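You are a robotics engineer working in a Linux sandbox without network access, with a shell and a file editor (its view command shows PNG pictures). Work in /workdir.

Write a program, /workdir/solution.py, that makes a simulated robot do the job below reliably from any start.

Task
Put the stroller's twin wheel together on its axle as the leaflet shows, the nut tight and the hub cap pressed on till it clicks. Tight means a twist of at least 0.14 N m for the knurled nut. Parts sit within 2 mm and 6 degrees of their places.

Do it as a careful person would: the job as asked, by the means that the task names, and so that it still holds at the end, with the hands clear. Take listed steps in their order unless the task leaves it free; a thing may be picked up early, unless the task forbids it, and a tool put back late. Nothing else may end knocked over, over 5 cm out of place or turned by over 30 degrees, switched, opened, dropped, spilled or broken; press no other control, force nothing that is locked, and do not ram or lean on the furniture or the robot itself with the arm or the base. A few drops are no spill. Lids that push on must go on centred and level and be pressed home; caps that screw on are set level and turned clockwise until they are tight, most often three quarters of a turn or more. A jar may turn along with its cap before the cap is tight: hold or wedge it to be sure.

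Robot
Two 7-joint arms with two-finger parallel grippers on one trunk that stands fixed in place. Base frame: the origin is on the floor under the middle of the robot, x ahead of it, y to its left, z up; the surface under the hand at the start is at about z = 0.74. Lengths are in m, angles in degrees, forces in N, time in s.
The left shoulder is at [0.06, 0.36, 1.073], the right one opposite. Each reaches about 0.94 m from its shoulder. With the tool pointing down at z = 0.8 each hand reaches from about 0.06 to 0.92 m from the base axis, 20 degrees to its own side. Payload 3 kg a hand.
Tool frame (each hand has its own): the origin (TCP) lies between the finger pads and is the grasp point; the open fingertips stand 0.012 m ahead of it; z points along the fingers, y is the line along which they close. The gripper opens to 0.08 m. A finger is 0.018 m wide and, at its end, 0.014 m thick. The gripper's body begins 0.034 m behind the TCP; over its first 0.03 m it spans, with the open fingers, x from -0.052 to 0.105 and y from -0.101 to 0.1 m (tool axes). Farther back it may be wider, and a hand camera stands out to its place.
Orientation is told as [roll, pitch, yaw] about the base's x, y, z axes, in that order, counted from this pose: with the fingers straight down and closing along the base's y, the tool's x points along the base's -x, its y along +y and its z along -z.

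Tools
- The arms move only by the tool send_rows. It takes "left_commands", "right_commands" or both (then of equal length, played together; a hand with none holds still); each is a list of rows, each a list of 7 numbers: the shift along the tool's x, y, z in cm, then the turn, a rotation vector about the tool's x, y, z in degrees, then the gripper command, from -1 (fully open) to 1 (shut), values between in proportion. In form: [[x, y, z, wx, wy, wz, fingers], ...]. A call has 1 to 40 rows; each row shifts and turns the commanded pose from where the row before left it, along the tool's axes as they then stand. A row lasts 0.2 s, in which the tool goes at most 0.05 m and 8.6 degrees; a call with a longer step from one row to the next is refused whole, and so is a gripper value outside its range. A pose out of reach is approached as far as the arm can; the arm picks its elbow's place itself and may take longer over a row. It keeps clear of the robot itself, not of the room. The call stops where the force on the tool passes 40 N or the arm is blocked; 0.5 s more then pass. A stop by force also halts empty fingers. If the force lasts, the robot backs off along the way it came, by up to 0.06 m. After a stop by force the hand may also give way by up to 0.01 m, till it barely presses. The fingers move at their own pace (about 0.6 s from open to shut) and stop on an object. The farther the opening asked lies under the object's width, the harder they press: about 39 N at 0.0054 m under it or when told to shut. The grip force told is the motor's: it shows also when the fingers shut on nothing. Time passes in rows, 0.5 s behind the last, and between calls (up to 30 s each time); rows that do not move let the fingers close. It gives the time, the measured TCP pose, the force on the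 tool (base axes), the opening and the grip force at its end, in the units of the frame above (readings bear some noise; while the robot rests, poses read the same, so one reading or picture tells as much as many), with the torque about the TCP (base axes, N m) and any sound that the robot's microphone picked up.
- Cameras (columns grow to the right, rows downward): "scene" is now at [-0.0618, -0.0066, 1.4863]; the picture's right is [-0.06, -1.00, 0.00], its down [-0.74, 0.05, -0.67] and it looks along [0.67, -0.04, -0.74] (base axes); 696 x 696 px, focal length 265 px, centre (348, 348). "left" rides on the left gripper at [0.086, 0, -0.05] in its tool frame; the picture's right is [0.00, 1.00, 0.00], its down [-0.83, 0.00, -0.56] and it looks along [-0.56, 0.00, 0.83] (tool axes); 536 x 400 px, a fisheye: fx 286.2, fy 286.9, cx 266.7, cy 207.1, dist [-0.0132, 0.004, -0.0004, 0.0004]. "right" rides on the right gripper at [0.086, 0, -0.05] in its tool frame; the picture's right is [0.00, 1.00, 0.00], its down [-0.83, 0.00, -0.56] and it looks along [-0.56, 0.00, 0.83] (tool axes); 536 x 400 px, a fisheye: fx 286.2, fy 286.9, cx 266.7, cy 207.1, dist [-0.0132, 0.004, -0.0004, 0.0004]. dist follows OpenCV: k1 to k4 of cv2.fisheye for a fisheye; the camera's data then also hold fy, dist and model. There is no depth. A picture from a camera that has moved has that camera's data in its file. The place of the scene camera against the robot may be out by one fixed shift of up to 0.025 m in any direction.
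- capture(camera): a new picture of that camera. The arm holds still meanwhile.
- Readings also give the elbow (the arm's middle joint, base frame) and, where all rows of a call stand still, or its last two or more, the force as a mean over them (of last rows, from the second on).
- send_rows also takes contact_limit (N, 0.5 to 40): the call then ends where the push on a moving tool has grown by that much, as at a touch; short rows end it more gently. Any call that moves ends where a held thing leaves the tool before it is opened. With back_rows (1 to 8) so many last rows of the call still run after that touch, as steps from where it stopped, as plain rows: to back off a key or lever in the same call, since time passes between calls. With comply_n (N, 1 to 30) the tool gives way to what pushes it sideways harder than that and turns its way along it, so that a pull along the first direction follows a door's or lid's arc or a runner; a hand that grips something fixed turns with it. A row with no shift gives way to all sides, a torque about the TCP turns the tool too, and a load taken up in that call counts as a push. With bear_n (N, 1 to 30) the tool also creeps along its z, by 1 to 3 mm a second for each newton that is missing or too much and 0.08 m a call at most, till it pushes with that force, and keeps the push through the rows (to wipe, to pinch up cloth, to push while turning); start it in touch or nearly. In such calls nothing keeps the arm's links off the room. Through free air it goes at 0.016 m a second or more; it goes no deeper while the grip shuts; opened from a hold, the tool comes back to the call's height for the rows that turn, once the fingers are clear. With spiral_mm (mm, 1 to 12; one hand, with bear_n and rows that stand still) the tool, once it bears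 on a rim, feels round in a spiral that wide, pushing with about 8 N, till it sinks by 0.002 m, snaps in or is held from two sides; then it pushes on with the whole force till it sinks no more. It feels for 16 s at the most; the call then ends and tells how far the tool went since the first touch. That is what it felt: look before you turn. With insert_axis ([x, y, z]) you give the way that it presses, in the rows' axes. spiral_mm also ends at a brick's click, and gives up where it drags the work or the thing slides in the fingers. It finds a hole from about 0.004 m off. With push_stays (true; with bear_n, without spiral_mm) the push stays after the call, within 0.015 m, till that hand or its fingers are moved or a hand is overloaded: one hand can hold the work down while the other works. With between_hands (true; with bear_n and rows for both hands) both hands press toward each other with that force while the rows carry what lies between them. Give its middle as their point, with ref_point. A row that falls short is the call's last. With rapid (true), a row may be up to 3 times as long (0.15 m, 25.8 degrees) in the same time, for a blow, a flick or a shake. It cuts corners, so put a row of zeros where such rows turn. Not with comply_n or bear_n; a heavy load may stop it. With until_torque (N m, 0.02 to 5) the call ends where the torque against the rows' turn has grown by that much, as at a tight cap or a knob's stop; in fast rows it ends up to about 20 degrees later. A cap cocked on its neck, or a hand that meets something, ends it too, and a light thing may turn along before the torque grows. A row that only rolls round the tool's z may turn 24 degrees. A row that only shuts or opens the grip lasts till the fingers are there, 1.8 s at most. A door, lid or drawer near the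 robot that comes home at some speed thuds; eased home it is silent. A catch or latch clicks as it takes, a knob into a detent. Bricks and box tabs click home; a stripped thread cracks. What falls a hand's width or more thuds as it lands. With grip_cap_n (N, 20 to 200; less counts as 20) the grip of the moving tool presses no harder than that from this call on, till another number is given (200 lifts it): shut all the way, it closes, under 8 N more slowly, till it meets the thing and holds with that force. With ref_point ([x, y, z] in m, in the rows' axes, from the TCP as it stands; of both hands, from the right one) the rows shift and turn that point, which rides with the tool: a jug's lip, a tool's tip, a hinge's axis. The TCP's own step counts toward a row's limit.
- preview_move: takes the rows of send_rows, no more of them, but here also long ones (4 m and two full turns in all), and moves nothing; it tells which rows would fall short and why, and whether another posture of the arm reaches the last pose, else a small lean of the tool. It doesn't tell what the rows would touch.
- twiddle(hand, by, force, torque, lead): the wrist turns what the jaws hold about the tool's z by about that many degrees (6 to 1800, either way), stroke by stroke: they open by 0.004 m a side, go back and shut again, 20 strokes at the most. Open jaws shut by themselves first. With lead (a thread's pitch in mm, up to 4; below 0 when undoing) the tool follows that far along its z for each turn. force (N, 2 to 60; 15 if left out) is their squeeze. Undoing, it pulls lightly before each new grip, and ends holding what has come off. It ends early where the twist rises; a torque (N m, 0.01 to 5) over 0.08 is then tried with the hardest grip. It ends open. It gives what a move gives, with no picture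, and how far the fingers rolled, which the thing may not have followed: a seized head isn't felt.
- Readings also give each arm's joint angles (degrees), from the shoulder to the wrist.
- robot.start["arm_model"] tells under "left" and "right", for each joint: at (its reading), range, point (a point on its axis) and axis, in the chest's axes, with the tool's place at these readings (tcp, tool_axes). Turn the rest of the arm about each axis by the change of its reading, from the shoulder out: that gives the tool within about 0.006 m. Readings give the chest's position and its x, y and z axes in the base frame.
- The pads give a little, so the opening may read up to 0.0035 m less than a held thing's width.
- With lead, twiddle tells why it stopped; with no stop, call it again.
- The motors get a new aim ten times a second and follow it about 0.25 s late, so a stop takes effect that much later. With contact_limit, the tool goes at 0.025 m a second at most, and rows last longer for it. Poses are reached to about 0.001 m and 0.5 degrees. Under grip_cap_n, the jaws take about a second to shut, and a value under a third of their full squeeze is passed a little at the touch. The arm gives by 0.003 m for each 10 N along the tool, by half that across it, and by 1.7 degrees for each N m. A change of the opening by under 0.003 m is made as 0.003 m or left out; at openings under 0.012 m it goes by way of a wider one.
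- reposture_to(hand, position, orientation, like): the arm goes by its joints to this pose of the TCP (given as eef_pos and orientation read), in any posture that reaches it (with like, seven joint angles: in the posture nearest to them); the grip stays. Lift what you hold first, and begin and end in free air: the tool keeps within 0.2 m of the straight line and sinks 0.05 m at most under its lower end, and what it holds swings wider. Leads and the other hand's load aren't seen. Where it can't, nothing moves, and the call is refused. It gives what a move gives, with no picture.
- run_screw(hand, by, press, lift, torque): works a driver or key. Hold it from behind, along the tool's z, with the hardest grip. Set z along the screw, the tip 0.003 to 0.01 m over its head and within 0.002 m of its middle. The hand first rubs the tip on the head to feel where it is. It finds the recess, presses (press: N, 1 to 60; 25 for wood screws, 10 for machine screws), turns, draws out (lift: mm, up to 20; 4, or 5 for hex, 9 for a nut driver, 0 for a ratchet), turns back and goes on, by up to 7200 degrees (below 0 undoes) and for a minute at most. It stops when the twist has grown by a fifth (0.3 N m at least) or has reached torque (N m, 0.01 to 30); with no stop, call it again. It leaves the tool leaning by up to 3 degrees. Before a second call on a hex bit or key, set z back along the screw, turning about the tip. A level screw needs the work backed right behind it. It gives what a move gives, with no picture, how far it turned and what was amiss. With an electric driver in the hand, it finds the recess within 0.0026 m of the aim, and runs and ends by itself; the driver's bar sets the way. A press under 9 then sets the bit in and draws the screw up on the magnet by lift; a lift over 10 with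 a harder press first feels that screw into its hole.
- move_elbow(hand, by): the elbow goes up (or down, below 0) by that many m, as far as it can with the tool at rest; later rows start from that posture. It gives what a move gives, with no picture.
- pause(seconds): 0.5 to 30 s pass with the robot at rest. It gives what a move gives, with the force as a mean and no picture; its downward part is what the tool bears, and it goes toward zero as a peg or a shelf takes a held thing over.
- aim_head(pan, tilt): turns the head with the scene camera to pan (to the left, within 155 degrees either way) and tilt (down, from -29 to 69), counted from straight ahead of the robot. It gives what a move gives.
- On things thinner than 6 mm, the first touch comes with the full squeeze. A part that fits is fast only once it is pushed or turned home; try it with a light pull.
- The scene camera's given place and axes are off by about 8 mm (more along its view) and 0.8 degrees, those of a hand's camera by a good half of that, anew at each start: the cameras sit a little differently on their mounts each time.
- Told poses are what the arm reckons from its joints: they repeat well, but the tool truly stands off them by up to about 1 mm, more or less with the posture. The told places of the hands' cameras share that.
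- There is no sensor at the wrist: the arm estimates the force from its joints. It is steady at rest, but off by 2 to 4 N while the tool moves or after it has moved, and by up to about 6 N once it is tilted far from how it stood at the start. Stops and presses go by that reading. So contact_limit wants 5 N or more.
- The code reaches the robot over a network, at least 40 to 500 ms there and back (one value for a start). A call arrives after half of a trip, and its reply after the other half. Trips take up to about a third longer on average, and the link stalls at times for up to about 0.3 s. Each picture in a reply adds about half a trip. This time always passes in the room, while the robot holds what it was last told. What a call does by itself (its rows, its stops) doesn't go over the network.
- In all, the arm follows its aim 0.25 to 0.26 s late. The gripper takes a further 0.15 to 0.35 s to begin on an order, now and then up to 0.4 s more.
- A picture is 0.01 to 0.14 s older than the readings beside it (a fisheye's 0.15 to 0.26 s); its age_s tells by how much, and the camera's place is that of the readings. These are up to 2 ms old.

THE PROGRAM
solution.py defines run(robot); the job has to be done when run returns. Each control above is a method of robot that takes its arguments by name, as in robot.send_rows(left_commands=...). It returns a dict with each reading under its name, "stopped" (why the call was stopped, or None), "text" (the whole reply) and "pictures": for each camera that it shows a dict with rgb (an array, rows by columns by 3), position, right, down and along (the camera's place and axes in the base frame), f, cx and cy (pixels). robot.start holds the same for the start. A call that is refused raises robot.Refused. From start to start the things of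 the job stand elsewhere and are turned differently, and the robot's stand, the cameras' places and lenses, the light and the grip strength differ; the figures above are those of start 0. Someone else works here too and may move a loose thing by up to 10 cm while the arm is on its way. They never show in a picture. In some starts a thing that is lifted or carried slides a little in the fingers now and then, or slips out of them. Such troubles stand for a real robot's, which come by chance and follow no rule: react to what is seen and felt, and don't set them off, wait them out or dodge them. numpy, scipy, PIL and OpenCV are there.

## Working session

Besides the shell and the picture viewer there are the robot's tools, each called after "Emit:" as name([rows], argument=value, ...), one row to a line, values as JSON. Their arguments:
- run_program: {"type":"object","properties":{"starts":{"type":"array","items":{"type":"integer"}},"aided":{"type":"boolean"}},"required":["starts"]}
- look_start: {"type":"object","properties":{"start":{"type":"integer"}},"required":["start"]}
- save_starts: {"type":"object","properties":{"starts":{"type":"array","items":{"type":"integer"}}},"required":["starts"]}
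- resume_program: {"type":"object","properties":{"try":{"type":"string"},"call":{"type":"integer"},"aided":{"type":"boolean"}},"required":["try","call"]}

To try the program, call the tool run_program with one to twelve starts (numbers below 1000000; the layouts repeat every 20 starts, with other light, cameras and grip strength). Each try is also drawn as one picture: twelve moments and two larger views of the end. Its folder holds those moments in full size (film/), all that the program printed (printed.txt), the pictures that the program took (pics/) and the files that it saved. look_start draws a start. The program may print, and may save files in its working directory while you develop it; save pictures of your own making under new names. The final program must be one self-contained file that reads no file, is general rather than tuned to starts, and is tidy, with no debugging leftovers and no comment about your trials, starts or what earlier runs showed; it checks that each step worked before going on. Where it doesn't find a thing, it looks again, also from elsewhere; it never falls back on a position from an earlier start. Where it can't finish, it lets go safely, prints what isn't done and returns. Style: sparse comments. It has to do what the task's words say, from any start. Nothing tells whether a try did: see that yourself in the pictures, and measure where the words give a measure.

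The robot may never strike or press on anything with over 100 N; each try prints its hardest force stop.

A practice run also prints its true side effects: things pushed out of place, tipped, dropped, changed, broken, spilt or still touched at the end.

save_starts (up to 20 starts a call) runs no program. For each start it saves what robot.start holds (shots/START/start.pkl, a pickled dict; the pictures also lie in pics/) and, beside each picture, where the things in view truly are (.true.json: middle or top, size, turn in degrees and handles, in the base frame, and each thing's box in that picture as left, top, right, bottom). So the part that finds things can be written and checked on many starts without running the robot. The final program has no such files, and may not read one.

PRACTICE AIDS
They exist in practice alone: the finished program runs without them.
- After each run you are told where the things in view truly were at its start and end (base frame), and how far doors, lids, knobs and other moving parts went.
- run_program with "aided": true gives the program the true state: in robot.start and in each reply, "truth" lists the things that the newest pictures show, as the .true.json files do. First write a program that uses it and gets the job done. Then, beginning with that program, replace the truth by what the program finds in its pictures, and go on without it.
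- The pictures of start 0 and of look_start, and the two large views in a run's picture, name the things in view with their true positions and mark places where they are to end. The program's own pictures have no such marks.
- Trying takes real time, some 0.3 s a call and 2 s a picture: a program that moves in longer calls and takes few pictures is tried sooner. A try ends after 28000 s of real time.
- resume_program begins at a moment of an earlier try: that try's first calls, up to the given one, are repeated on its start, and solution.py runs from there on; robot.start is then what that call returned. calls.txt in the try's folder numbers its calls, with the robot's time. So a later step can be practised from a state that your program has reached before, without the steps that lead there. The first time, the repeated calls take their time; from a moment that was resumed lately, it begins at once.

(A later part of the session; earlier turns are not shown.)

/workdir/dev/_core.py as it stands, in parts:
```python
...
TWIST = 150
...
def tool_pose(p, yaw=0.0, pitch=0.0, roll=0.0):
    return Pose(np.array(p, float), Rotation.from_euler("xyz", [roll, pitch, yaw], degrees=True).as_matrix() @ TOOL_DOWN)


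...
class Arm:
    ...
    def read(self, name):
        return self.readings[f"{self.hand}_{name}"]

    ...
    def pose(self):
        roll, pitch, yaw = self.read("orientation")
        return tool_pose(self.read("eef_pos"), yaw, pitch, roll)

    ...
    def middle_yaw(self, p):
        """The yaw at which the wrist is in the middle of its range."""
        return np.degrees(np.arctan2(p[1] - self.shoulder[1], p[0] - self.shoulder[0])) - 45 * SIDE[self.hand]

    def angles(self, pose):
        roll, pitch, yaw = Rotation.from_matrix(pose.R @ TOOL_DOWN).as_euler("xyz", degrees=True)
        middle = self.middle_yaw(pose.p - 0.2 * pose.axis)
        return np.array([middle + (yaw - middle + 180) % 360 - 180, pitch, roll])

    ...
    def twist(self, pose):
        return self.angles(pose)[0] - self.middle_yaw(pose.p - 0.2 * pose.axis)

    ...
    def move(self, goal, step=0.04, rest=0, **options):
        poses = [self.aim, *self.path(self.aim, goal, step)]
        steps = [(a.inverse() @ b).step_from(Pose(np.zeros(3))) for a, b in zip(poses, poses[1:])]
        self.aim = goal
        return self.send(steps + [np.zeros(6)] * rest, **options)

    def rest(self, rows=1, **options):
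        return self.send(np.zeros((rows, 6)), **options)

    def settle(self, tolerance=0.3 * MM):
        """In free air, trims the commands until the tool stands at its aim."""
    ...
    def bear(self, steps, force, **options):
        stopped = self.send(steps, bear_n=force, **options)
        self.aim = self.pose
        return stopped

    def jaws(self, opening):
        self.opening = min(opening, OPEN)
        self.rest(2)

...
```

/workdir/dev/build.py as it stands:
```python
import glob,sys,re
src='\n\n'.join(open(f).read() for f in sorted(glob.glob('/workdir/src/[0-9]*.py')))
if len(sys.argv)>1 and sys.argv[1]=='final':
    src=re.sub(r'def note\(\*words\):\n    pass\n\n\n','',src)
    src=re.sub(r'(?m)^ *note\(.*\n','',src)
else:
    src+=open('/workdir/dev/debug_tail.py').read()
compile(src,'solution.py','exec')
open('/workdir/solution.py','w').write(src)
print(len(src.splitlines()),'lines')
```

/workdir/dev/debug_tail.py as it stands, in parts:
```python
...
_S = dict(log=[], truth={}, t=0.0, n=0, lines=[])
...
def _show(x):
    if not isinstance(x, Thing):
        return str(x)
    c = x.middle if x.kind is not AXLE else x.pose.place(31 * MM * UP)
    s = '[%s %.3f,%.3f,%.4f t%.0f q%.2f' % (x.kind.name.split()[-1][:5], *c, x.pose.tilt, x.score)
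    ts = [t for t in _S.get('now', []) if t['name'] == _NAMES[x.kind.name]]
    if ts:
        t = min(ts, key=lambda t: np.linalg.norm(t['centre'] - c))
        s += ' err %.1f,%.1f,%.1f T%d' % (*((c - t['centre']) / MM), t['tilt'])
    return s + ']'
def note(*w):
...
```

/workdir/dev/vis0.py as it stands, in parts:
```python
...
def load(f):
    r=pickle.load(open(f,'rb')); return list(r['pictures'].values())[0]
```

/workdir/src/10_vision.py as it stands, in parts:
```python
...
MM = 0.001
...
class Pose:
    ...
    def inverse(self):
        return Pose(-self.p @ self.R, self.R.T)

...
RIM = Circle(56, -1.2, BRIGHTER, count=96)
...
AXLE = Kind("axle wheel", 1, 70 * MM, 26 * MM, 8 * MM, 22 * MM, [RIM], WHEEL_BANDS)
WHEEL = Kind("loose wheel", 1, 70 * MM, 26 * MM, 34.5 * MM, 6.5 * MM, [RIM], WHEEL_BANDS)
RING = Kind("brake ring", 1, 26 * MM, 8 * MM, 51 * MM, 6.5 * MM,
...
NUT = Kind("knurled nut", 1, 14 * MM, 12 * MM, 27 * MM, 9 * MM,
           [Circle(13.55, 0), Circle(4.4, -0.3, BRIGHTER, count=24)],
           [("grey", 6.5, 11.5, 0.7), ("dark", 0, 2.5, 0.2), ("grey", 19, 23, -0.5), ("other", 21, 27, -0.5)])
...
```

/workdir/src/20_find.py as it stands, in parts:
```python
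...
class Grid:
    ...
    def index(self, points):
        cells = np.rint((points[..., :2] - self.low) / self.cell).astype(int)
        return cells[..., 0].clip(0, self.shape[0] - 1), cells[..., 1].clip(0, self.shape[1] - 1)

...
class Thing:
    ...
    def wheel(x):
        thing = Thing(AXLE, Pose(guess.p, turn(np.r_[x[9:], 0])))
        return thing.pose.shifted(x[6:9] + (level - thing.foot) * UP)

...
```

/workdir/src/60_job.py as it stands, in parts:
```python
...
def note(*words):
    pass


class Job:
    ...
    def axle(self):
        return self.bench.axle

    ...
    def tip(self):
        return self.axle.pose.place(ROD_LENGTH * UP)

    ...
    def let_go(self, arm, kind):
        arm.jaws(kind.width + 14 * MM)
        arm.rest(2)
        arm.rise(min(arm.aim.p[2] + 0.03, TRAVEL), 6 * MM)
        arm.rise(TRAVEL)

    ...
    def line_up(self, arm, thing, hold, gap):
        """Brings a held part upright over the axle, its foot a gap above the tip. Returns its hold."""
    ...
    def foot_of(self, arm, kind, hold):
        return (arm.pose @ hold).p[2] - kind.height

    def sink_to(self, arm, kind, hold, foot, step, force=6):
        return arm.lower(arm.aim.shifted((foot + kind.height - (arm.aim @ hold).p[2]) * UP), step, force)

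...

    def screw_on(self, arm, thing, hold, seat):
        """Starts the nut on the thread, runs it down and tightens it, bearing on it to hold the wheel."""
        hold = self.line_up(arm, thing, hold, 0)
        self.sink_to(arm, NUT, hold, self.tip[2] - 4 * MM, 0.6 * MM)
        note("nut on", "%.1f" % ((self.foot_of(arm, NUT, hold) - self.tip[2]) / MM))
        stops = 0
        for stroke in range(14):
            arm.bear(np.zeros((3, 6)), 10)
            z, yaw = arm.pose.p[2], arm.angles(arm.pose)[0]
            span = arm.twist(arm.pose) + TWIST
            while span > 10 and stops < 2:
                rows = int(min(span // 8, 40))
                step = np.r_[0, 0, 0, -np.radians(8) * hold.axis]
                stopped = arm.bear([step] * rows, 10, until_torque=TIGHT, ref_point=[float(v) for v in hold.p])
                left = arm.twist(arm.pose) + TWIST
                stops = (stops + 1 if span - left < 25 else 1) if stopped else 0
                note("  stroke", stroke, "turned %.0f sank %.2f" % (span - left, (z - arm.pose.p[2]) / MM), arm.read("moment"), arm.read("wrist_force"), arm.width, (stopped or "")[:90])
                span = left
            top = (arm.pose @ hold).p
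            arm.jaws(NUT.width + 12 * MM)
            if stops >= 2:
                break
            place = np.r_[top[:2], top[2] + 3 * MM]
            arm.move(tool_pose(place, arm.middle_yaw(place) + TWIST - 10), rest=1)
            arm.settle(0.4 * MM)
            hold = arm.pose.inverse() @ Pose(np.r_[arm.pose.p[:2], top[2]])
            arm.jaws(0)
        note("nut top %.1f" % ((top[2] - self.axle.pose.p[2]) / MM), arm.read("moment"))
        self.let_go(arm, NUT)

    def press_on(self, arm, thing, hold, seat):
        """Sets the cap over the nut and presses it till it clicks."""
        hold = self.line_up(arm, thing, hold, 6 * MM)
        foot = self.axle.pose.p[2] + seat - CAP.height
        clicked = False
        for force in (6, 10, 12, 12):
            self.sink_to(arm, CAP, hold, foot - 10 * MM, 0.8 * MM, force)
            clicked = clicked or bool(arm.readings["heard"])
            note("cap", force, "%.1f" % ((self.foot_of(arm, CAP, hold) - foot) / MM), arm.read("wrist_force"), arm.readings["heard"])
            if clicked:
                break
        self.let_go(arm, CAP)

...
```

```bash
cd /workdir; cut -c1-200 runs/014_start0/log.txt; ls runs/014_start0 | head -20
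```

```text
  26 #22 p5 rods [0.8  0.18 0.  ]
  46 #40 p11 calibrate left [2.  1.4 1.5] [-0.25  0.05 -0.18] share 0.94 [wheel 0.618,-0.014,0.8071 t0 q0.00 err -0.3,0.7,0.1 T0]
  71 #59 p17 calibrate right [ 1.9  3.9 -4.4] [0.26 0.37 0.22] share 0.94 [wheel 0.618,-0.015,0.8072 t0 q0.00 err -0.1,0.3,0.2 T0]
  71 #59 p17 stock [wheel 0.618,-0.015,0.8072 t0 q0.00 err -0.2,0.3,0.2 T0] [wheel 0.692,-0.214,0.7630 t0 q0.80 err -1.0,1.0,0.0 T0] [brack 0.764,0.024,0.7660 t0 q0.80 err 0.7,7.0,0.0 T0] [ring 0.480,
  87 #66 p19 inspect [nut 0.558,0.092,0.7560 t0 q0.92 err -0.3,0.6,0.0 T0]
  87 #66 p19 grip left [-70.  -0.   0.] open 0.045 firm 1 cost 0.0 [nut 0.558,0.092,0.7560 t0 q0.92 err -0.3,0.6,0.0 T0]
  97 #70 p20 pregrasp [0.57 0.05 0.  ] share 0.69
 114 #82 p20 took 0.0269 [nut 0.559,0.092,0.7761 t0 q0.00 err 0.7,0.6,20.1 T0]
 128 #86 p20 laid [0.1  0.51 0.2 ]
 135 #90 p20 == brake ring
 140 #96 p22 axle left moved [0.02 0.38 0.04] tilt 0.0 share 0.96
 146 #102 p24 inspect [ring 0.481,0.009,0.7440 t0 q0.66 err 0.4,0.1,-0.0 T0]
 146 #102 p24 grip left [-10.  -0.  -0.] open 0.069 firm 1 cost 0.4 [ring 0.481,0.009,0.7440 t0 q0.66 err 0.4,0.1,-0.0 T0]
 156 #106 p25 pregrasp [-0.15  0.47  0.  ] share 0.55
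 171 #117 p25 took 0.0506 [ring 0.482,0.009,0.7642 t0 q0.00 err 0.8,0.2,20.2 T0]
 181 #125 p27 axle left moved [ 0.06 -0.16  0.02] tilt 0.0 share 0.97
 181 #125 p27 in hand [-0.3   0.28  0.28  0.02 -0.58 -0.  ] share 0.58 [ring 0.618,-0.015,0.8811 t0 q0.00 err 0.2,0.2,0.1 T0]
 188 #129 p27 enter False -6.9 [1.7, 0.7, 2.0]
 194 #130 p27 sink False -0.4 [0.8, 0.7, 2.2]
 206 #140 p29 axle left moved [-0.1   0.19 -0.01] tilt 0.0 share 0.95
 206 #140 p29   on axle? dz -0.5 dxy 0.3 tilt 2.2 share 0.56 colour 1.00 [ring 0.618,-0.014,0.7797 t2 q0.61 err -0.3,0.9,-0.3 T0]
 206 #140 p29 == washer
 212 #146 p31 inspect [washe 0.573,0.211,0.7595 t0 q0.98 err -0.3,0.6,0.5 T0]
 212 #146 p31 grip left [ 0. -0.  0.] open 0.038 firm 1 cost 0.3 [washe 0.573,0.211,0.7595 t0 q0.98 err -0.3,0.6,0.5 T0]
 222 #150 p32 pregrasp [-0.12  0.33  0.  ] share 0.79
 238 #162 p32 took 0.0197 [washe 0.573,0.211,0.7796 t0 q0.00 err -0.2,1.4,20.6 T0]
 248 #170 p34 axle left moved [ 0.12 -0.07  0.03] tilt 0.0 share 0.97
 248 #170 p34 in hand [-0.05  0.25 -0.26 -0.17 -1.47 -0.  ] share 0.51 [washe 0.617,-0.015,0.8802 t2 q0.00 err 0.2,0.3,0.2 T0]
 261 #179 p34 enter False -7.5 [2.5, 0.7, 1.4]
 265 #180 p34 sink True 12.5 [1.4, -0.5, 0.6]
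 277 #190 p36 axle left moved [-0.18  0.04  0.03] tilt 0.0 share 0.96
 277 #190 p36   on axle? dz 0.5 dxy 0.5 tilt 1.4 share 0.79 colour 0.83 [washe 0.617,-0.014,0.7862 t1 q0.84 err -0.7,1.0,1.2 T0]
 277 #190 p36 == bearing
 283 #196 p38 inspect [beari 0.643,0.245,0.7615 t0 q0.93 err -0.5,0.5,0.5 T0]
 283 #196 p38 grip left [-60.   0.   0.] open 0.039 firm 1 cost 0.0 [beari 0.643,0.245,0.7615 t0 q0.93 err -0.5,0.5,0.5 T0]
 293 #200 p39 pregrasp [ 0.47  0.31 -0.  ] share 0.92
 304 #207 p39 took 0.021 [beari 0.643,0.246,0.7820 t0 q0.00 err -0.2,0.8,21.0 T0]
 314 #215 p41 axle left moved [ 0.15 -0.02  0.  ] tilt 0.0 share 0.95
 314 #215 p41 in hand [-0.44  0.08 -0.51 -0.46 -0.19 -0.  ] share 0.74 [beari 0.618,-0.014,0.8814 t0 q0.00 err 0.3,-0.1,0.4 T2]
 327 #224 p41 enter False -7.6 [1.6, 0.9, 1.0]
 332 #225 p41 sink False 0.5 [5.1, 1.2, 4.6]
 345 #235 p43 axle left moved [-0.23  0.07 -0.05] tilt 0.0 share 0.96
 345 #235 p43   on axle? dz -0.7 dxy 0.3 tilt 6.6 share 0.59 colour 0.96 [beari 0.618,-0.014,0.7900 t7 q0.64 err -0.3,1.0,0.0 T0]
 345 #235 p43 == spacer sleeve
 351 #241 p45 inspect [sleev 0.775,0.258,0.7610 t0 q0.76 err -0.4,0.8,0.0 T0]
 351 #241 p45 grip left [-3. -0.  0.] open 0.031 firm 1 cost 0.2 [sleev 0.775,0.258,0.7610 t0 q0.76 err -0.4,0.8,0.0 T0]
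 360 #245 p46 pregrasp [ 0.62  0.48 -0.01] share 0.48
 376 #256 p46 took 0.012 [sleev 0.775,0.258,0.7808 t0 q0.00 err -0.1,0.8,19.8 T0]
 386 #264 p48 axle left moved [ 0.12 -0.08 -0.02] tilt 0.0 share 0.96
 386 #264 p48 in hand [ 0.25  0.15  0.07  0.07 -4.33  0.  ] share 0.76 [sleev 0.617,-0.015,0.8903 t4 q0.00 err 0.6,-1.1,-0.7 T0]
 399 #273 p48 enter False -6.4 [3.7, -0.9, 2.8]
 401 #274 p48 sink True 40.0 [2.1, 0.5, -0.9]
 413 #284 p50 axle left moved [-0.29  0.51  0.1 ] tilt 0.0 share 0.95
 413 #284 p50   on axle? dz -2.1 dxy 0.8 tilt 2.9 share 0.32 colour 0.21 [sleev 0.617,-0.015,0.8031 t3 q0.37 err -1.0,-0.7,-1.9 T0]
 413 #284 p50 == leg bracket
 418 #290 p52 inspect [brack 0.762,0.016,0.7660 t0 q0.69 err -0.6,-1.2,0.0 T0] [brack 0.722,-0.030,0.7660 t0 q0.17 err -41.4,-46.6,-0.0 T0] [brack 0.538,-0.078,0.7560 t0 q0.04 err -224.7,-95.3,-10.0 T
 418 #290 p52 grip left [-91.  -0.   0.] open 0.056 firm 1 cost 0.4 [brack 0.762,0.016,0.7660 t0 q0.69 err -0.6,-1.2,0.0 T0]
 428 #294 p53 pregrasp [0.6  0.36 0.  ] share 0.64
 444 #305 p53 took 0.0365 [brack 0.763,0.016,0.7859 t0 q0.00 err -0.3,-1.3,19.9 T0]
 453 #313 p55 axle left moved [ 0.37 -0.09 -0.01] tilt 0.0 share 0.52
 453 #313 p55 in hand [ 0.32  0.44  0.33  0.07 -0.03 -0.  ] share 0.74 [brack 0.618,-0.014,0.8943 t0 q0.00 err 0.3,-0.8,-0.7 T0]
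 466 #322 p55 enter False -8.2 [0.9, 0.9, 1.4]
 474 #323 p55 sink False -1.5 [1.1, -0.2, 1.4]
 486 #333 p57 axle left moved [-0.32 -0.04  0.09] tilt 0.0 share 0.80
 486 #333 p57   on axle? dz -0.1 dxy 0.8 tilt 2.8 share 0.50 colour 0.00 [brack 0.618,-0.014,0.8051 t3 q0.55 err -0.0,-1.8,0.1 T1]
 486 #333 p57 == bearing
 493 #339 p59 inspect [beari 0.643,0.306,0.7615 t0 q0.94 err -0.4,0.7,0.5 T0]
 493 #339 p59 grip left [-50.   0.   0.] open 0.039 firm 1 cost 0.0 [beari 0.643,0.306,0.7615 t0 q0.94 err -0.4,0.7,0.5 T0]
 503 #343 p60 pregrasp [ 0.49 -0.02 -0.  ] share 0.89
 517 #353 p60 took 0.0208 [beari 0.643,0.306,0.7817 t0 q0.00 err 0.2,0.6,20.7 T0]
 527 #361 p62 axle left moved [0.13 0.04 0.07] tilt 0.0 share 0.85
 527 #361 p62 in hand [-0.25  0.24 -0.12 -0.14 -0.24 -0.  ] share 0.84 [beari 0.618,-0.014,0.8819 t0 q0.00 err -0.1,0.4,-0.1 T1]
 540 #370 p62 enter False -7.2 [1.9, -0.5, 2.1]
 545 #371 p62 sink False -1.1 [1.3, 0.6, 1.7]
 557 #381 p64 axle left moved [-0.01  0.14  0.07] tilt 0.0 share 0.81
 557 #381 p64   on axle? dz -0.4 dxy 0.5 tilt 3.5 share 0.57 colour 0.87 [beari 0.618,-0.013,0.8193 t3 q0.62 err -0.1,0.7,0.3 T1]
 557 #381 p64 == washer
 563 #387 p66 inspect [washe 0.573,0.265,0.7595 t0 q0.96 err -0.4,0.5,0.5 T0] [washe 0.641,0.302,0.7589 t22 q0.28 err 68.4,-18.4,-0.1 T0]
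 563 #387 p66 grip left [-130.    0.    0.] open 0.038 firm 1 cost 0.4 [washe 0.573,0.265,0.7595 t0 q0.96 err -0.4,0.5,0.5 T0]
 575 #391 p67 pregrasp [-0.29 -1.02  0.  ] share 0.82
 592 #403 p67 took 0.0197 [washe 0.573,0.264,0.7795 t0 q0.00 err -0.4,-0.5,20.5 T0]
 604 #411 p69 axle left moved [ 0.15 -0.01 -0.18] tilt 0.0 share 0.79
 604 #411 p69 in hand [ 0.23  0.32  0.67  0.15  1.1  -0.  ] share 0.35 [washe 0.618,-0.014,0.8787 t1 q0.00 err 0.5,-0.7,-0.3 T1]
 613 #417 p69 enter False -7.5 [0.5, -0.1, 2.3]
 618 #418 p69 sink False 0.3 [1.2, 0.8, 0.8]
 630 #428 p71 axle left moved [-0.13  0.08 -0.09] tilt 0.0 share 0.78
 630 #428 p71   on axle? dz -1.3 dxy 0.1 tilt 0.6 share 0.62 colour 1.00 [washe 0.618,-0.014,0.8234 t1 q0.67 err -0.3,0.4,-0.6 T0]
 630 #428 p71 == loose wheel
 641 #435 p73 axle right moved [-0.08 -0.27  0.07] tilt 0.0 share 0.81
 646 #441 p75 inspect [wheel 0.693,-0.214,0.7630 t0 q0.98 err -0.2,0.5,0.0 T0]
 646 #441 p75 grip right [60. -0.  0.] open 0.053 firm 1 cost 0.0 [wheel 0.693,-0.214,0.7630 t0 q0.98 err -0.2,0.5,0.0 T0]
 656 #445 p76 pregrasp [ 0.39 -0.14  0.01] share 0.49
 665 #451 p76 took 0.0349 [wheel 0.693,-0.214,0.7825 t0 q0.00 err -0.1,0.6,19.5 T0]
 674 #459 p78 axle right moved [-0.   -0.4   0.07] tilt 0.0 share 0.43
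 674 #459 p78 in hand [ 0.4  -0.24 -0.83 -0.27 -0.23  0.  ] share 0.88 [wheel 0.617,-0.015,0.8913 t0 q0.00 err 0.4,0.4,1.3 T0]
 682 #463 p78 enter False -7.6 [0.3, -0.9, -2.1]
 687 #464 p78 sink False -0.1 [1.7, -1.0, 1.6]
 688 #465 p78 !! stopped in row 1 (right hand): the force on the tool passed its limit at 40 N (the readings are from after the stop); the commanded pose is now the measured one []
 699 #474 p80   on axle? dz 0.5 dxy 0.7 tilt 0.4 share 0.90 colour 0.98 [wheel 0.618,-0.014,0.8387 t0 q0.95 err 0.2,0.0,0.7 T0]
 699 #474 p80 == washer
 709 #481 p82 axle left moved [0.55 1.07 0.26] tilt 0.4 share 0.97
 717 #487 p84 inspect [washe 0.573,0.320,0.7595 t0 q0.94 err -0.4,0.4,0.5 T0] [washe 0.651,0.304,0.7421 t21 q0.30 err 77.8,-16.0,-16.9 T0] [washe 0.640,0.243,0.7566 t20 q0.30 err 67.5,-77.5,-2.4 T0]
 717 #487 p84 grip left [-60.  -0.   0.] open 0.038 firm 1 cost 0.0 [washe 0.573,0.320,0.7595 t0 q0.94 err -0.4,0.4,0.5 T0]
 728 #491 p85 pregrasp [ 0.39 -0.29  0.  ] share 0.89
 738 #497 p85 took 0.0189 [washe 0.573,0.321,0.7791 t0 q0.00 err -0.2,0.6,20.1 T0]
 749 #505 p87 axle left moved [ 0.4  -0.32  0.48] tilt 0.4 share 0.91
 749 #505 p87 in hand [-0.36  0.35 -0.02 -0.42  1.38  0.  ] share 0.51 [washe 0.620,-0.014,0.8794 t1 q0.00 err 0.5,-0.7,-0.6 T3]
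 761 #514 p87 enter False -7.1 [0.9, -0.7, 1.4]
 762 #515 p87 sink False 0.2 [0.5, -0.2, 1.6]
 774 #525 p89 axle left moved [-0.33  0.08  0.32] tilt 0.2 share 0.96
 774 #525 p89   on axle? dz 0.4 dxy 0.3 tilt 1.4 share 0.80 colour 0.99 [washe 0.618,-0.014,0.8531 t1 q0.85 err -0.1,0.3,0.1 T0]
 774 #525 p89 == knurled nut
 780 #531 p91 inspect [nut 0.654,0.173,0.7560 t0 q0.89 err -0.2,0.7,0.0 T0]
 780 #531 p91 grip left [-70.  -0.   0.] open 0.045 firm 1 cost 0.0 [nut 0.654,0.173,0.7560 t0 q0.89 err -0.2,0.7,0.0 T0]
 790 #535 p92 pregrasp [ 0.84 -0.23  0.  ] share 0.69
 806 #546 p92 took 0.0269 [nut 0.654,0.173,0.7754 t0 q0.00 err 0.2,0.6,19.4 T0]
 817 #554 p94 axle left moved [-0.58 -0.06  0.17] tilt 0.2 share 0.90
 817 #554 p94 in hand [-0.51  0.73 -0.26 -0.02 -1.87 -0.  ] share 0.70 [nut 0.618,-0.013,0.8845 t2 q0.00 err -0.0,1.4,-0.5 T0]
 829 #563 p94 nut on -1.7
 839 #565 p94   stroke 0 turned 288 sank 1.40 [0.13, 0.16, 0.01] [-2.5, -0.5, 9.7] 0.0252 
 868 #577 p94   stroke 1 turned 288 sank 0.90 [0.2, 0.15, -0.01] [-2.2, 2.4, 9.1] 0.0271 
 898 #589 p94   stroke 2 turned 288 sank 1.70 [-0.03, 0.19, 0.14] [-3.2, 2.0, 10.8] 0.0252 
 930 #601 p94   stroke 3 turned 274 sank 1.00 [0.02, 0.09, -0.01] [1.7, -0.5, 0.3] 0.0271 stopped in row 36 (left hand): the torque grew by the amount asked; the commanded pose is 
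 932 #602 p94   stroke 3 turned 16 sank 1.10 [0.04, 0.38, 0.0] [-0.4, 3.6, 11.0] 0.0271 
 956 #610 p94   stroke 4 turned 288 sank 1.10 [0.08, 0.18, -0.08] [-2.5, 2.3, 10.5] 0.0254 
 982 #620 p94   stroke 5 turned 288 sank 1.30 [0.05, 0.26, -0.06] [-1.1, 2.9, 10.5] 0.0271 
1011 #631 p94   stroke 6 turned 174 sank 1.60 [0.09, 0.13, 0.02] [1.3, 0.3, 1.0] 0.0254 stopped in row 23 (left hand): the torque grew by the amount asked; the commanded pose is 
1014 #632 p94   stroke 6 turned 112 sank 2.00 [0.08, 0.25, 0.0] [-1.7, 4.0, 9.9] 0.0254 
1034 #639 p94   stroke 7 turned 141 sank 1.90 [0.11, 0.16, -0.06] [3.1, -0.1, 0.8] 0.0254 stopped in row 19 (left hand): the torque grew by the amount asked; the commanded pose is 
1035 #640 p94   stroke 7 turned 4 sank 1.90 [0.05, 0.06, -0.07] [1.2, -1.4, 2.1] 0.0254 stopped in row 2 (left hand): the torque grew by the amount asked; the commanded pose is n
1037 #641 p94 nut top 84.2 [0.13, 0.25, -0.06]
1048 #651 p96 axle left moved [ 1.1  -0.69  0.32] tilt 0.2 share 0.96
1048 #651 p96   on axle? dz -0.2 dxy 0.6 tilt 0.3 share 0.59 colour 0.97 [nut 0.619,-0.015,0.8620 t0 q0.64 err -0.3,0.1,-0.0 T0]
1048 #651 p96 == hub cap
1059 #658 p98 axle right moved [-0.01 -0.62  0.77] tilt 0.3 share 0.94
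1065 #664 p100 inspect [cap 0.561,-0.407,0.7645 t0 q0.63 err -1.4,0.4,-0.5 T0]
1065 #664 p100 grip right [39. -0.  0.] open 0.061 firm 1 cost 0.0 [cap 0.561,-0.407,0.7645 t0 q0.63 err -1.4,0.4,-0.5 T0]
1074 #668 p101 pregrasp [ 0.69 -0.11  0.  ] share 0.34
1088 #677 p101 took 0.0424 [cap 0.562,-0.407,0.7842 t0 q0.00 err -0.3,0.3,19.2 T0]
1099 #685 p103 axle right moved [ 0.33 -0.02  0.93] tilt 0.2 share 0.87
1099 #685 p103 in hand [-1.43 -0.36  0.48 -0.09  1.25  0.  ] share 0.57 [cap 0.619,-0.014,0.8991 t1 q0.00 err 0.5,1.1,-0.9 T0]
1117 #694 p103 cap 6 -0.2 [0.6, -1.6, 0.6] None
1120 #695 p103 HEARD snap
1120 #695 p103 cap 10 -1.3 [-0.1, -2.3, -0.2] snap
1132 #705 p105 axle right moved [-0.13  0.24  0.71] tilt 0.3 share 0.95
1132 #705 p105   on axle? dz -1.7 dxy 0.9 tilt 1.5 share 0.67 colour 1.00 [cap 0.619,-0.014,0.8580 t2 q0.72 err 0.1,0.8,-1.0 T0]
1132 #705 p105   on axle? dz 3.0 dxy 0.6 tilt 15.2 share 0.36 colour 1.00 [cap 0.620,-0.010,0.8632 t15 q0.36 err 1.0,4.6,4.2 T0]
calls.txt
film
film.png
log.txt
pics
printed.txt
solution.py
tap.pkl
```

```bash
cd /workdir; cat > dev/call.py <<'E'
import pickle,sys,numpy as np
np.set_printoptions(suppress=True,precision=2,linewidth=200)
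log=pickle.load(open(f'/workdir/runs/{sys.argv[1]}/tap.pkl','rb'))
for n in range(int(sys.argv[2]),int(sys.argv[3])+1):
    name,k,r=log[n]
    hand='left' if 'left_commands' in k or k.get('camera')=='left' or k.get('hand')=='left' else 'right'
    rows=k.get(hand+'_commands')
    opts={a:b for a,b in k.items() if 'commands' not in a}
    if name=='capture': print(n,'capture',hand); continue
    print(n,name,hand,len(rows) if rows else '',np.array(rows)[:,:6].sum(0) if rows else '',round(rows[-1][6],2) if rows else '',opts,'->','t%.0f'%r['time_s'],r[hand+'_eef_pos'],r[hand+'_orientation'],'F',r[hand+'_wrist_force'],'M',r[hand+'_moment'],'w',r[hand+'_grip_width'],(r['stopped'] or '')[:int(sys.argv[4]) if len(sys.argv)>4 else 60],r.get('heard') or '')
E
python3 dev/call.py 014_start0 463 467 300; grep -n "SPIRAL" -B8 -A6 runs/014_start17/log.txt | cut -c1-200; grep -n "axle .* moved\|stroke\|nut " runs/014_start17/log.txt | cut -c1-150 | tail -32
```

```text
463 send_rows right 13 [-0.  0.  1. -0.  0. -0.] 1.0 {'contact_limit': 6} -> t682 [0.6176, -0.014, 0.8869] [-0.3, 0.2, 91.7] F [0.3, -0.9, -2.1] M [0.12, 0.0, 0.15] w 0.0349  
464 send_rows right 21 [-0.    0.01  3.1  -0.    0.   -0.  ] 1.0 {'contact_limit': 6} -> t687 [0.6179, -0.0137, 0.8564] [-0.3, 0.2, 91.7] F [1.7, -1.0, 1.6] M [0.01, 0.25, 0.24] w 0.0349  
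465 send_rows right 2 [0. 0. 0. 0. 0. 0.] -0.21 {} -> t688 [0.6174, -0.0137, 0.8563] [-0.3, 0.3, 91.7] F [0.0, -1.9, 0.0] M [0.12, 0.06, -0.01] w 0.0487 stopped in row 1 (right hand): the force on the tool passed its limit at 40 N (the readings are from after the stop); the commanded pose is now the measured one 
466 send_rows right 2 [0. 0. 0. 0. 0. 0.] -0.21 {} -> t690 [0.6174, -0.0137, 0.8563] [-0.2, 0.3, 91.7] F [-0.1, -1.6, 0.0] M [0.08, 0.03, 0.0] w 0.0487  
467 send_rows right 6 [ 0.02 -0.02 -3.    0.    0.    0.  ] -0.21 {} -> t691 [0.6179, -0.0141, 0.8863] [-0.3, 0.3, 91.7] F [-0.3, -0.5, -2.5] M [0.03, -0.08, -0.17] w 0.0487  
44- 313 #230 p43 == spacer sleeve
45- 319 #236 p45 inspect [sleev 0.833,0.168,0.7610 t0 q0.73 err -0.2,0.2,-0.0 T0]
46- 319 #236 p45 grip left [-35.  -8.   0.] open 0.031 firm 1 cost 0.8 [sleev 0.833,0.168,0.7610 t0 q0.73 err -0.2,0.2,-0.0 T0]
47- 327 #240 p46 pregrasp [ 0.36 -0.22 -0.  ] share 0.60
48- 339 #248 p46 took 0.0122 [sleev 0.834,0.168,0.7817 t0 q0.00 err 1.1,0.2,20.7 T0]
49- 348 #256 p48 axle left moved [0.15 0.43 0.06] tilt 0.0 share 0.96
50- 348 #256 p48 in hand [-0.28 -0.29 -0.22 -0.17 -1.97  0.02] share 0.62 [sleev 0.668,-0.065,0.8897 t2 q0.00 err 0.0,-1.3,0.7 T0]
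51- 360 #265 p48 enter True -0.0 [0.8, 0.4, 0.4]
52: 374 #266 p48 SPIRAL -9.1 stopped in row 2 (left hand): it sank and bears again, or is held from two sides; the commanded pose is now the measured one
53- 375 #267 p48 sink True 41.9 [1.4, 1.0, 1.5]
54- 386 #277 p50 axle left moved [ 0.04 -0.71  0.09] tilt 0.0 share 0.96
55- 386 #277 p50   on axle? dz -2.5 dxy 0.5 tilt 1.1 share 0.28 colour 0.00 [sleev 0.667,-0.064,0.8027 t1 q0.33 err 37.3,-8.1,46.7 T90]
56- 386 #277 p50 == leg bracket
57- 391 #283 p52 inspect [brack 0.778,0.080,0.7660 t0 q0.64 err -0.4,-1.7,0.0 T0] [brack 0.602,-0.034,0.7615 t24 q0.18 err -176.2,-116.0,-4.5 T0]
58- 391 #283 p52 grip left [-71.  -0.   0.] open 0.056 firm 1 cost 0.0 [brack 0.778,0.080,0.7660 t0 q0.64 err -0.4,-1.7,0.0 T0]
76: 513 #367 p64 axle left moved [-0.36 -0.1   0.11] tilt 0.0 share 0.79
86: 548 #392 p69 axle left moved [0.23 0.13 0.11] tilt 0.0 share 0.83
90: 572 #412 p71 axle left moved [-0.15  0.03 -0.03] tilt 0.0 share 0.79
96: 582 #419 p73 axle right moved [ 1.2  -0.61  0.11] tilt 0.0 share 0.80
101: 618 #449 p78 axle right moved [-0.31 -0.2   0.07] tilt 0.0 share 0.36
107: 655 #476 p82 axle left moved [-1.01  0.32  0.64] tilt 0.0 share 0.96
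112: 692 #503 p87 axle left moved [0.16 0.22 0.66] tilt 0.1 share 0.95
116: 713 #520 p89 axle left moved [-0.23 -0.25  0.62] tilt 0.2 share 0.99
119: 722 #527 p91 axle right moved [ 1.1  -0.4   0.61] tilt 0.1 share 0.97
120: 728 #533 p93 inspect [nut 0.479,-0.062,0.7460 t0 q0.90 err 0.5,-0.3,-0.0 T0]
121: 728 #533 p93 grip right [30.  0.  0.] open 0.045 firm 1 cost 0.2 [nut 0.479,-0.062,0.7460 t0 q0.90 err 0.5,-0.3,-0.0 T0]
123: 746 #543 p94 took 0.0256 [nut 0.479,-0.063,0.7657 t0 q0.00 err 1.1,-0.9,19.7 T0]
124: 758 #551 p96 axle right moved [-0.23 -0.85  0.28] tilt 0.1 share 0.92
125: 758 #551 p96 in hand [-0.16  0.32  0.15 -0.69 -1.24 -0.01] share 0.71 [nut 0.669,-0.066,0.8836 t2 q0.00 err -0.4,-1.3,-0.4 T1]
126: 769 #560 p96 nut on -1.2
127: 778 #562 p96   stroke 0 turned 288 sank 0.60 [0.0, -0.17, 0.02] [-2.2, -3.0, 9.5] 0.0256 
128: 801 #570 p96   stroke 1 turned 288 sank 1.30 [-0.05, -0.19, -0.06] [3.3, 8.1, 8.2] 0.0256 
129: 828 #580 p96   stroke 2 turned 288 sank 3.30 [-0.09, -0.05, -0.03] [-1.4, -7.1, 9.8] 0.0256 
130: 848 #590 p96   stroke 3 turned 36 sank 2.40 [0.05, -0.06, -0.02] [-0.6, 0.5, -0.8] 0.0266 stopped in row 5 (right hand): the torque grew by the a
131: 854 #591 p96   stroke 3 turned 248 sank 3.70 [-0.18, 0.04, -0.06] [-4.8, 4.9, 9.3] 0.0256 
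132: 885 #603 p96   stroke 4 turned 288 sank 0.90 [0.11, -0.07, -0.08] [-1.2, -3.4, 9.9] 0.027 
133: 912 #615 p96   stroke 5 turned 288 sank 0.60 [-0.02, -0.08, 0.0] [-4.4, -2.8, 10.4] 0.0274 
134: 940 #627 p96   stroke 6 turned 288 sank 1.00 [0.16, -0.19, -0.04] [-4.4, -4.9, 9.2] 0.0256 
135: 966 #639 p96   stroke 7 turned 135 sank -0.10 [0.03, 0.06, -0.09] [-0.2, -1.2, -0.5] 0.0274 stopped in row 18 (right hand): the torque grew by th
136: 969 #640 p96   stroke 7 turned 38 sank -0.20 [0.0, -0.06, 0.17] [-0.3, -1.2, -0.8] 0.0274 stopped in row 6 (right hand): the torque grew by the a
137: 971 #641 p96   stroke 7 turned 60 sank -0.40 [-0.01, 0.11, 0.18] [0.2, -0.6, -0.2] 0.0256 stopped in row 9 (right hand): the torque grew by the a
138: 972 #642 p96   stroke 7 turned 9 sank -0.20 [0.06, -0.08, 0.15] [0.5, -1.2, 0.3] 0.0259 stopped in row 3 (right hand): the torque grew by the amo
139: 974 #643 p96 nut top 85.0 [0.13, -0.09, -0.05]
140: 984 #653 p98 axle right moved [5.53 7.5  0.61] tilt 0.1 share 0.97
141: 984 #653 p98   on axle? dz -0.5 dxy 0.5 tilt 2.5 share 0.73 colour 1.00 [nut 0.674,-0.059,0.8617 t3 q0.78 err 1.4,0.2,-0.3 T0]
147:1023 #683 p103 axle right moved [-0.27 -0.1   0.8 ] tilt 0.2 share 0.87
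152:1054 #703 p105 axle right moved [0.07 0.18 0.88] tilt 0.1 share 0.97
```

View /workdir/runs/014_start0/film.png

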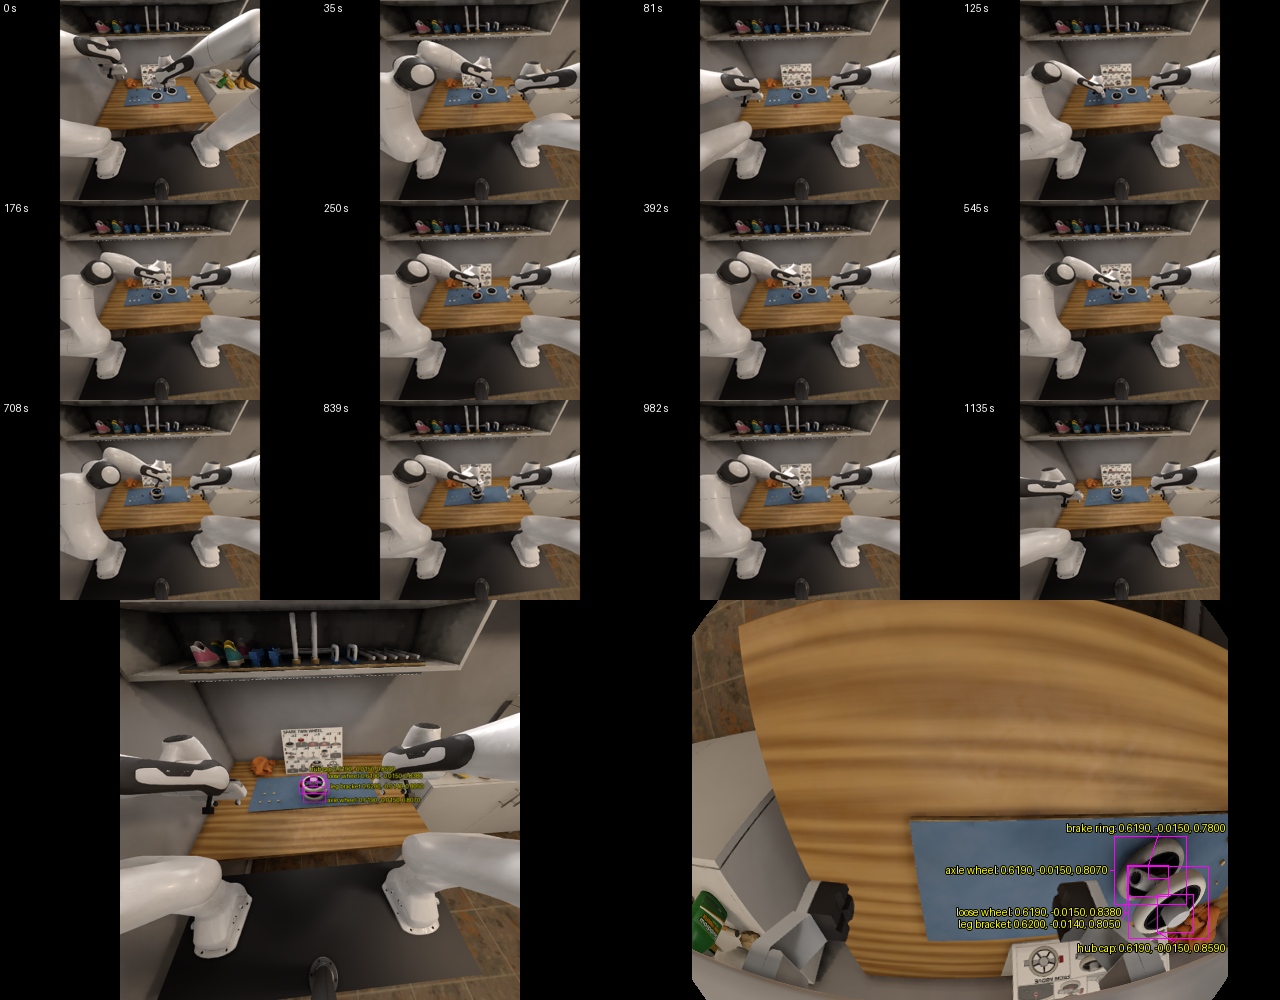

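```bash
cd /workdir; cat runs/014_start0/printed.txt | cut -c1-600 | head -30; python3 - <<'E'
import pickle
log=pickle.load(open('/workdir/runs/014_start0/tap.pkl','rb'))
for t in log[-3][2].get('truth',[]) or [l for l in log if 'truth' in l[2]][-1][2]['truth']: print(t)
print([k for k in log[0][2].keys()])
E
```

```text
The twin wheel is assembled.
cpu 19 s; flags:  688 #465 p78 !! stopped in row 1 (right hand): the force on the tool passed its limit at 40 N (the readings a
{'name': 'axle wheel', 'centre': [0.619, -0.015, 0.807], 'size': [0.14, 0.14, 0.114], 'yaw': -93.0, 'tilt': 0, 'foot_top_z': [0.75, 0.864]}
{'name': 'brake ring', 'centre': [0.619, -0.015, 0.78], 'size': [0.052, 0.052, 0.008], 'yaw': -43.0, 'tilt': 0, 'foot_top_z': [0.776, 0.784]}
{'name': 'loose wheel', 'centre': [0.619, -0.015, 0.838], 'size': [0.14, 0.14, 0.026], 'yaw': -54.0, 'tilt': 0, 'foot_top_z': [0.825, 0.851]}
{'name': 'leg bracket', 'centre': [0.62, -0.014, 0.805], 'size': [0.181, 0.038, 0.032], 'yaw': -117.0, 'tilt': 0, 'foot_top_z': [0.788, 0.821]}
{'name': 'knurled nut', 'centre': [0.619, -0.015, 0.862], 'size': [0.028, 0.028, 0.012], 'yaw': -61.0, 'tilt': 0, 'foot_top_z': [0.856, 0.868]}
{'name': 'hub cap', 'centre': [0.619, -0.015, 0.859], 'size': [0.044, 0.044, 0.029], 'yaw': 15.0, 'tilt': 0, 'foot_top_z': [0.845, 0.874]}
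{'name': 'blue work board', 'centre': [0.658, -0.015, 0.749], 'size': [0.8, 0.3, 0.018], 'yaw': -90.0, 'tilt': 0, 'foot_top_z': [0.74, 0.758]}
{'name': 'twin wheel leaflet', 'centre': [0.939, -0.03, 0.873], 'size': [0.42, 0.193, 0.265], 'yaw': -90.0, 'tilt': 0, 'foot_top_z': [0.74, 1.005]}
['stopped', 'text', 'time_s', 'left_eef_pos', 'left_orientation', 'left_wrist_force', 'left_moment', 'left_grip_width', 'left_grasp_force', 'left_joint angles', 'left_elbow', 'right_eef_pos', 'right_orientation', 'right_wrist_force', 'right_moment', 'right_grip_width', 'right_grasp_force', 'right_joint angles', 'right_elbow', 'chest position', 'chest axes', 'head pan, tilt', 'truth', 'pictures', 'arm_model']
```

```bash
cd /workdir; python3 - <<'E'
import re
def sub(f,a,b):
    s=open(f).read(); assert s.count(a)==1,(f,a,s.count(a)); open(f,'w').write(s.replace(a,b))
sub('src/10_vision.py','34.5 * MM, 6.5 * MM, [RIM]','34.5 * MM, 5.5 * MM, [RIM]')
sub('src/60_job.py','arm.jaws(kind.width + 14 * MM)\n        arm.rest(2)','arm.jaws(kind.width + 9 * MM)\n        arm.rest(2)')
s=open('src/60_job.py').read()
a=s.index('    def screw_on'); b=s.index('    def press_on')
s=s[:a]+'''    def wind(self, arm, hold):
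        """Turns the held nut as far as the wrist goes, bearing on it. Tells whether it came to a stop."""
        stops = 0
        while stops < 2 and (span := arm.twist(arm.pose) + TWIST - 20) > 8:
            z = arm.pose.p[2]
            steps = np.outer([0] * 4 + [-8] * int(min(span // 8, 36)), np.r_[0, 0, 0, np.radians(hold.axis)])
            stopped = arm.bear(steps, 12, until_torque=0.28, ref_point=hold.p.tolist())
            turned = span - (arm.twist(arm.pose) + TWIST - 20)
            stops = (stops + 1 if turned < 25 else 1) if stopped else 0
            note("  wind %.0f sank %.2f" % (turned, (z - arm.pose.p[2]) / MM), arm.read("moment"), arm.read("wrist_force"), arm.width, bool(stopped))
        return stops == 2

    def tighten(self, arm, hold):
        """Turns the nut a little against its stop, pressing the wheel down. Returns the twist that stays."""
        arm.bear(np.zeros((8, 6)), 20, push_stays=True)
        slack = arm.read("moment")[2]
        steps = np.outer([0] * 2 + [-1] * 4 + [0] * 4, np.r_[0, 0, 0, np.radians(hold.axis)])
        for _ in range(3):
            arm.bear(steps, 20, push_stays=True, ref_point=hold.p.tolist())
            note("  tighten", slack, arm.read("moment"), arm.read("wrist_force"), arm.width, arm.pose.p[2], arm.angles(arm.pose))
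        return arm.read("moment")[2] - slack

    def screw_on(self, arm, thing, hold, seat):
        """Starts the nut on the thread, runs it down and tightens it, bearing on it to hold the wheel."""
        hold = self.line_up(arm, thing, hold, 0)
        self.sink_to(arm, NUT, hold, self.tip[2] - 4 * MM, 0.6 * MM)
        note("nut on", "%.1f" % ((self.foot_of(arm, NUT, hold) - self.tip[2]) / MM))
        for stroke in range(14):
            done = self.wind(arm, hold)
            if done:
                self.tighten(arm, hold)
            top = (arm.pose @ hold).p
            arm.jaws(NUT.width + 12 * MM)
            if done:
                break
            place = np.r_[top[:2], top[2] + 3 * MM]
            arm.move(tool_pose(place, arm.middle_yaw(place) + TWIST - 10), rest=1)
            arm.settle(0.4 * MM)
            hold = arm.pose.inverse() @ Pose(np.r_[arm.pose.p[:2], top[2]])
            arm.jaws(0)
        note("nut top %.1f" % ((top[2] - self.axle.pose.p[2]) / MM), arm.read("moment"))
        self.let_go(arm, NUT)

'''+s[b:]
open('src/60_job.py','w').write(s)
sub('dev/debug_tail.py',"""err %.1f,%.1f,%.1f T%d' % (*((c - t['centre']) / MM), t['tilt'])""","""err %.1f,%.1f,%.1f T%d' % (*((c - t['centre']) / MM), t['tilt'])
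        if x.kind is NUT: s += ' axleyaw %s' % [t['yaw'] for t in _S['now'] if t['name'] == 'axle wheel']""")
E
python3 dev/build.py
```

```text
1577 lines
```

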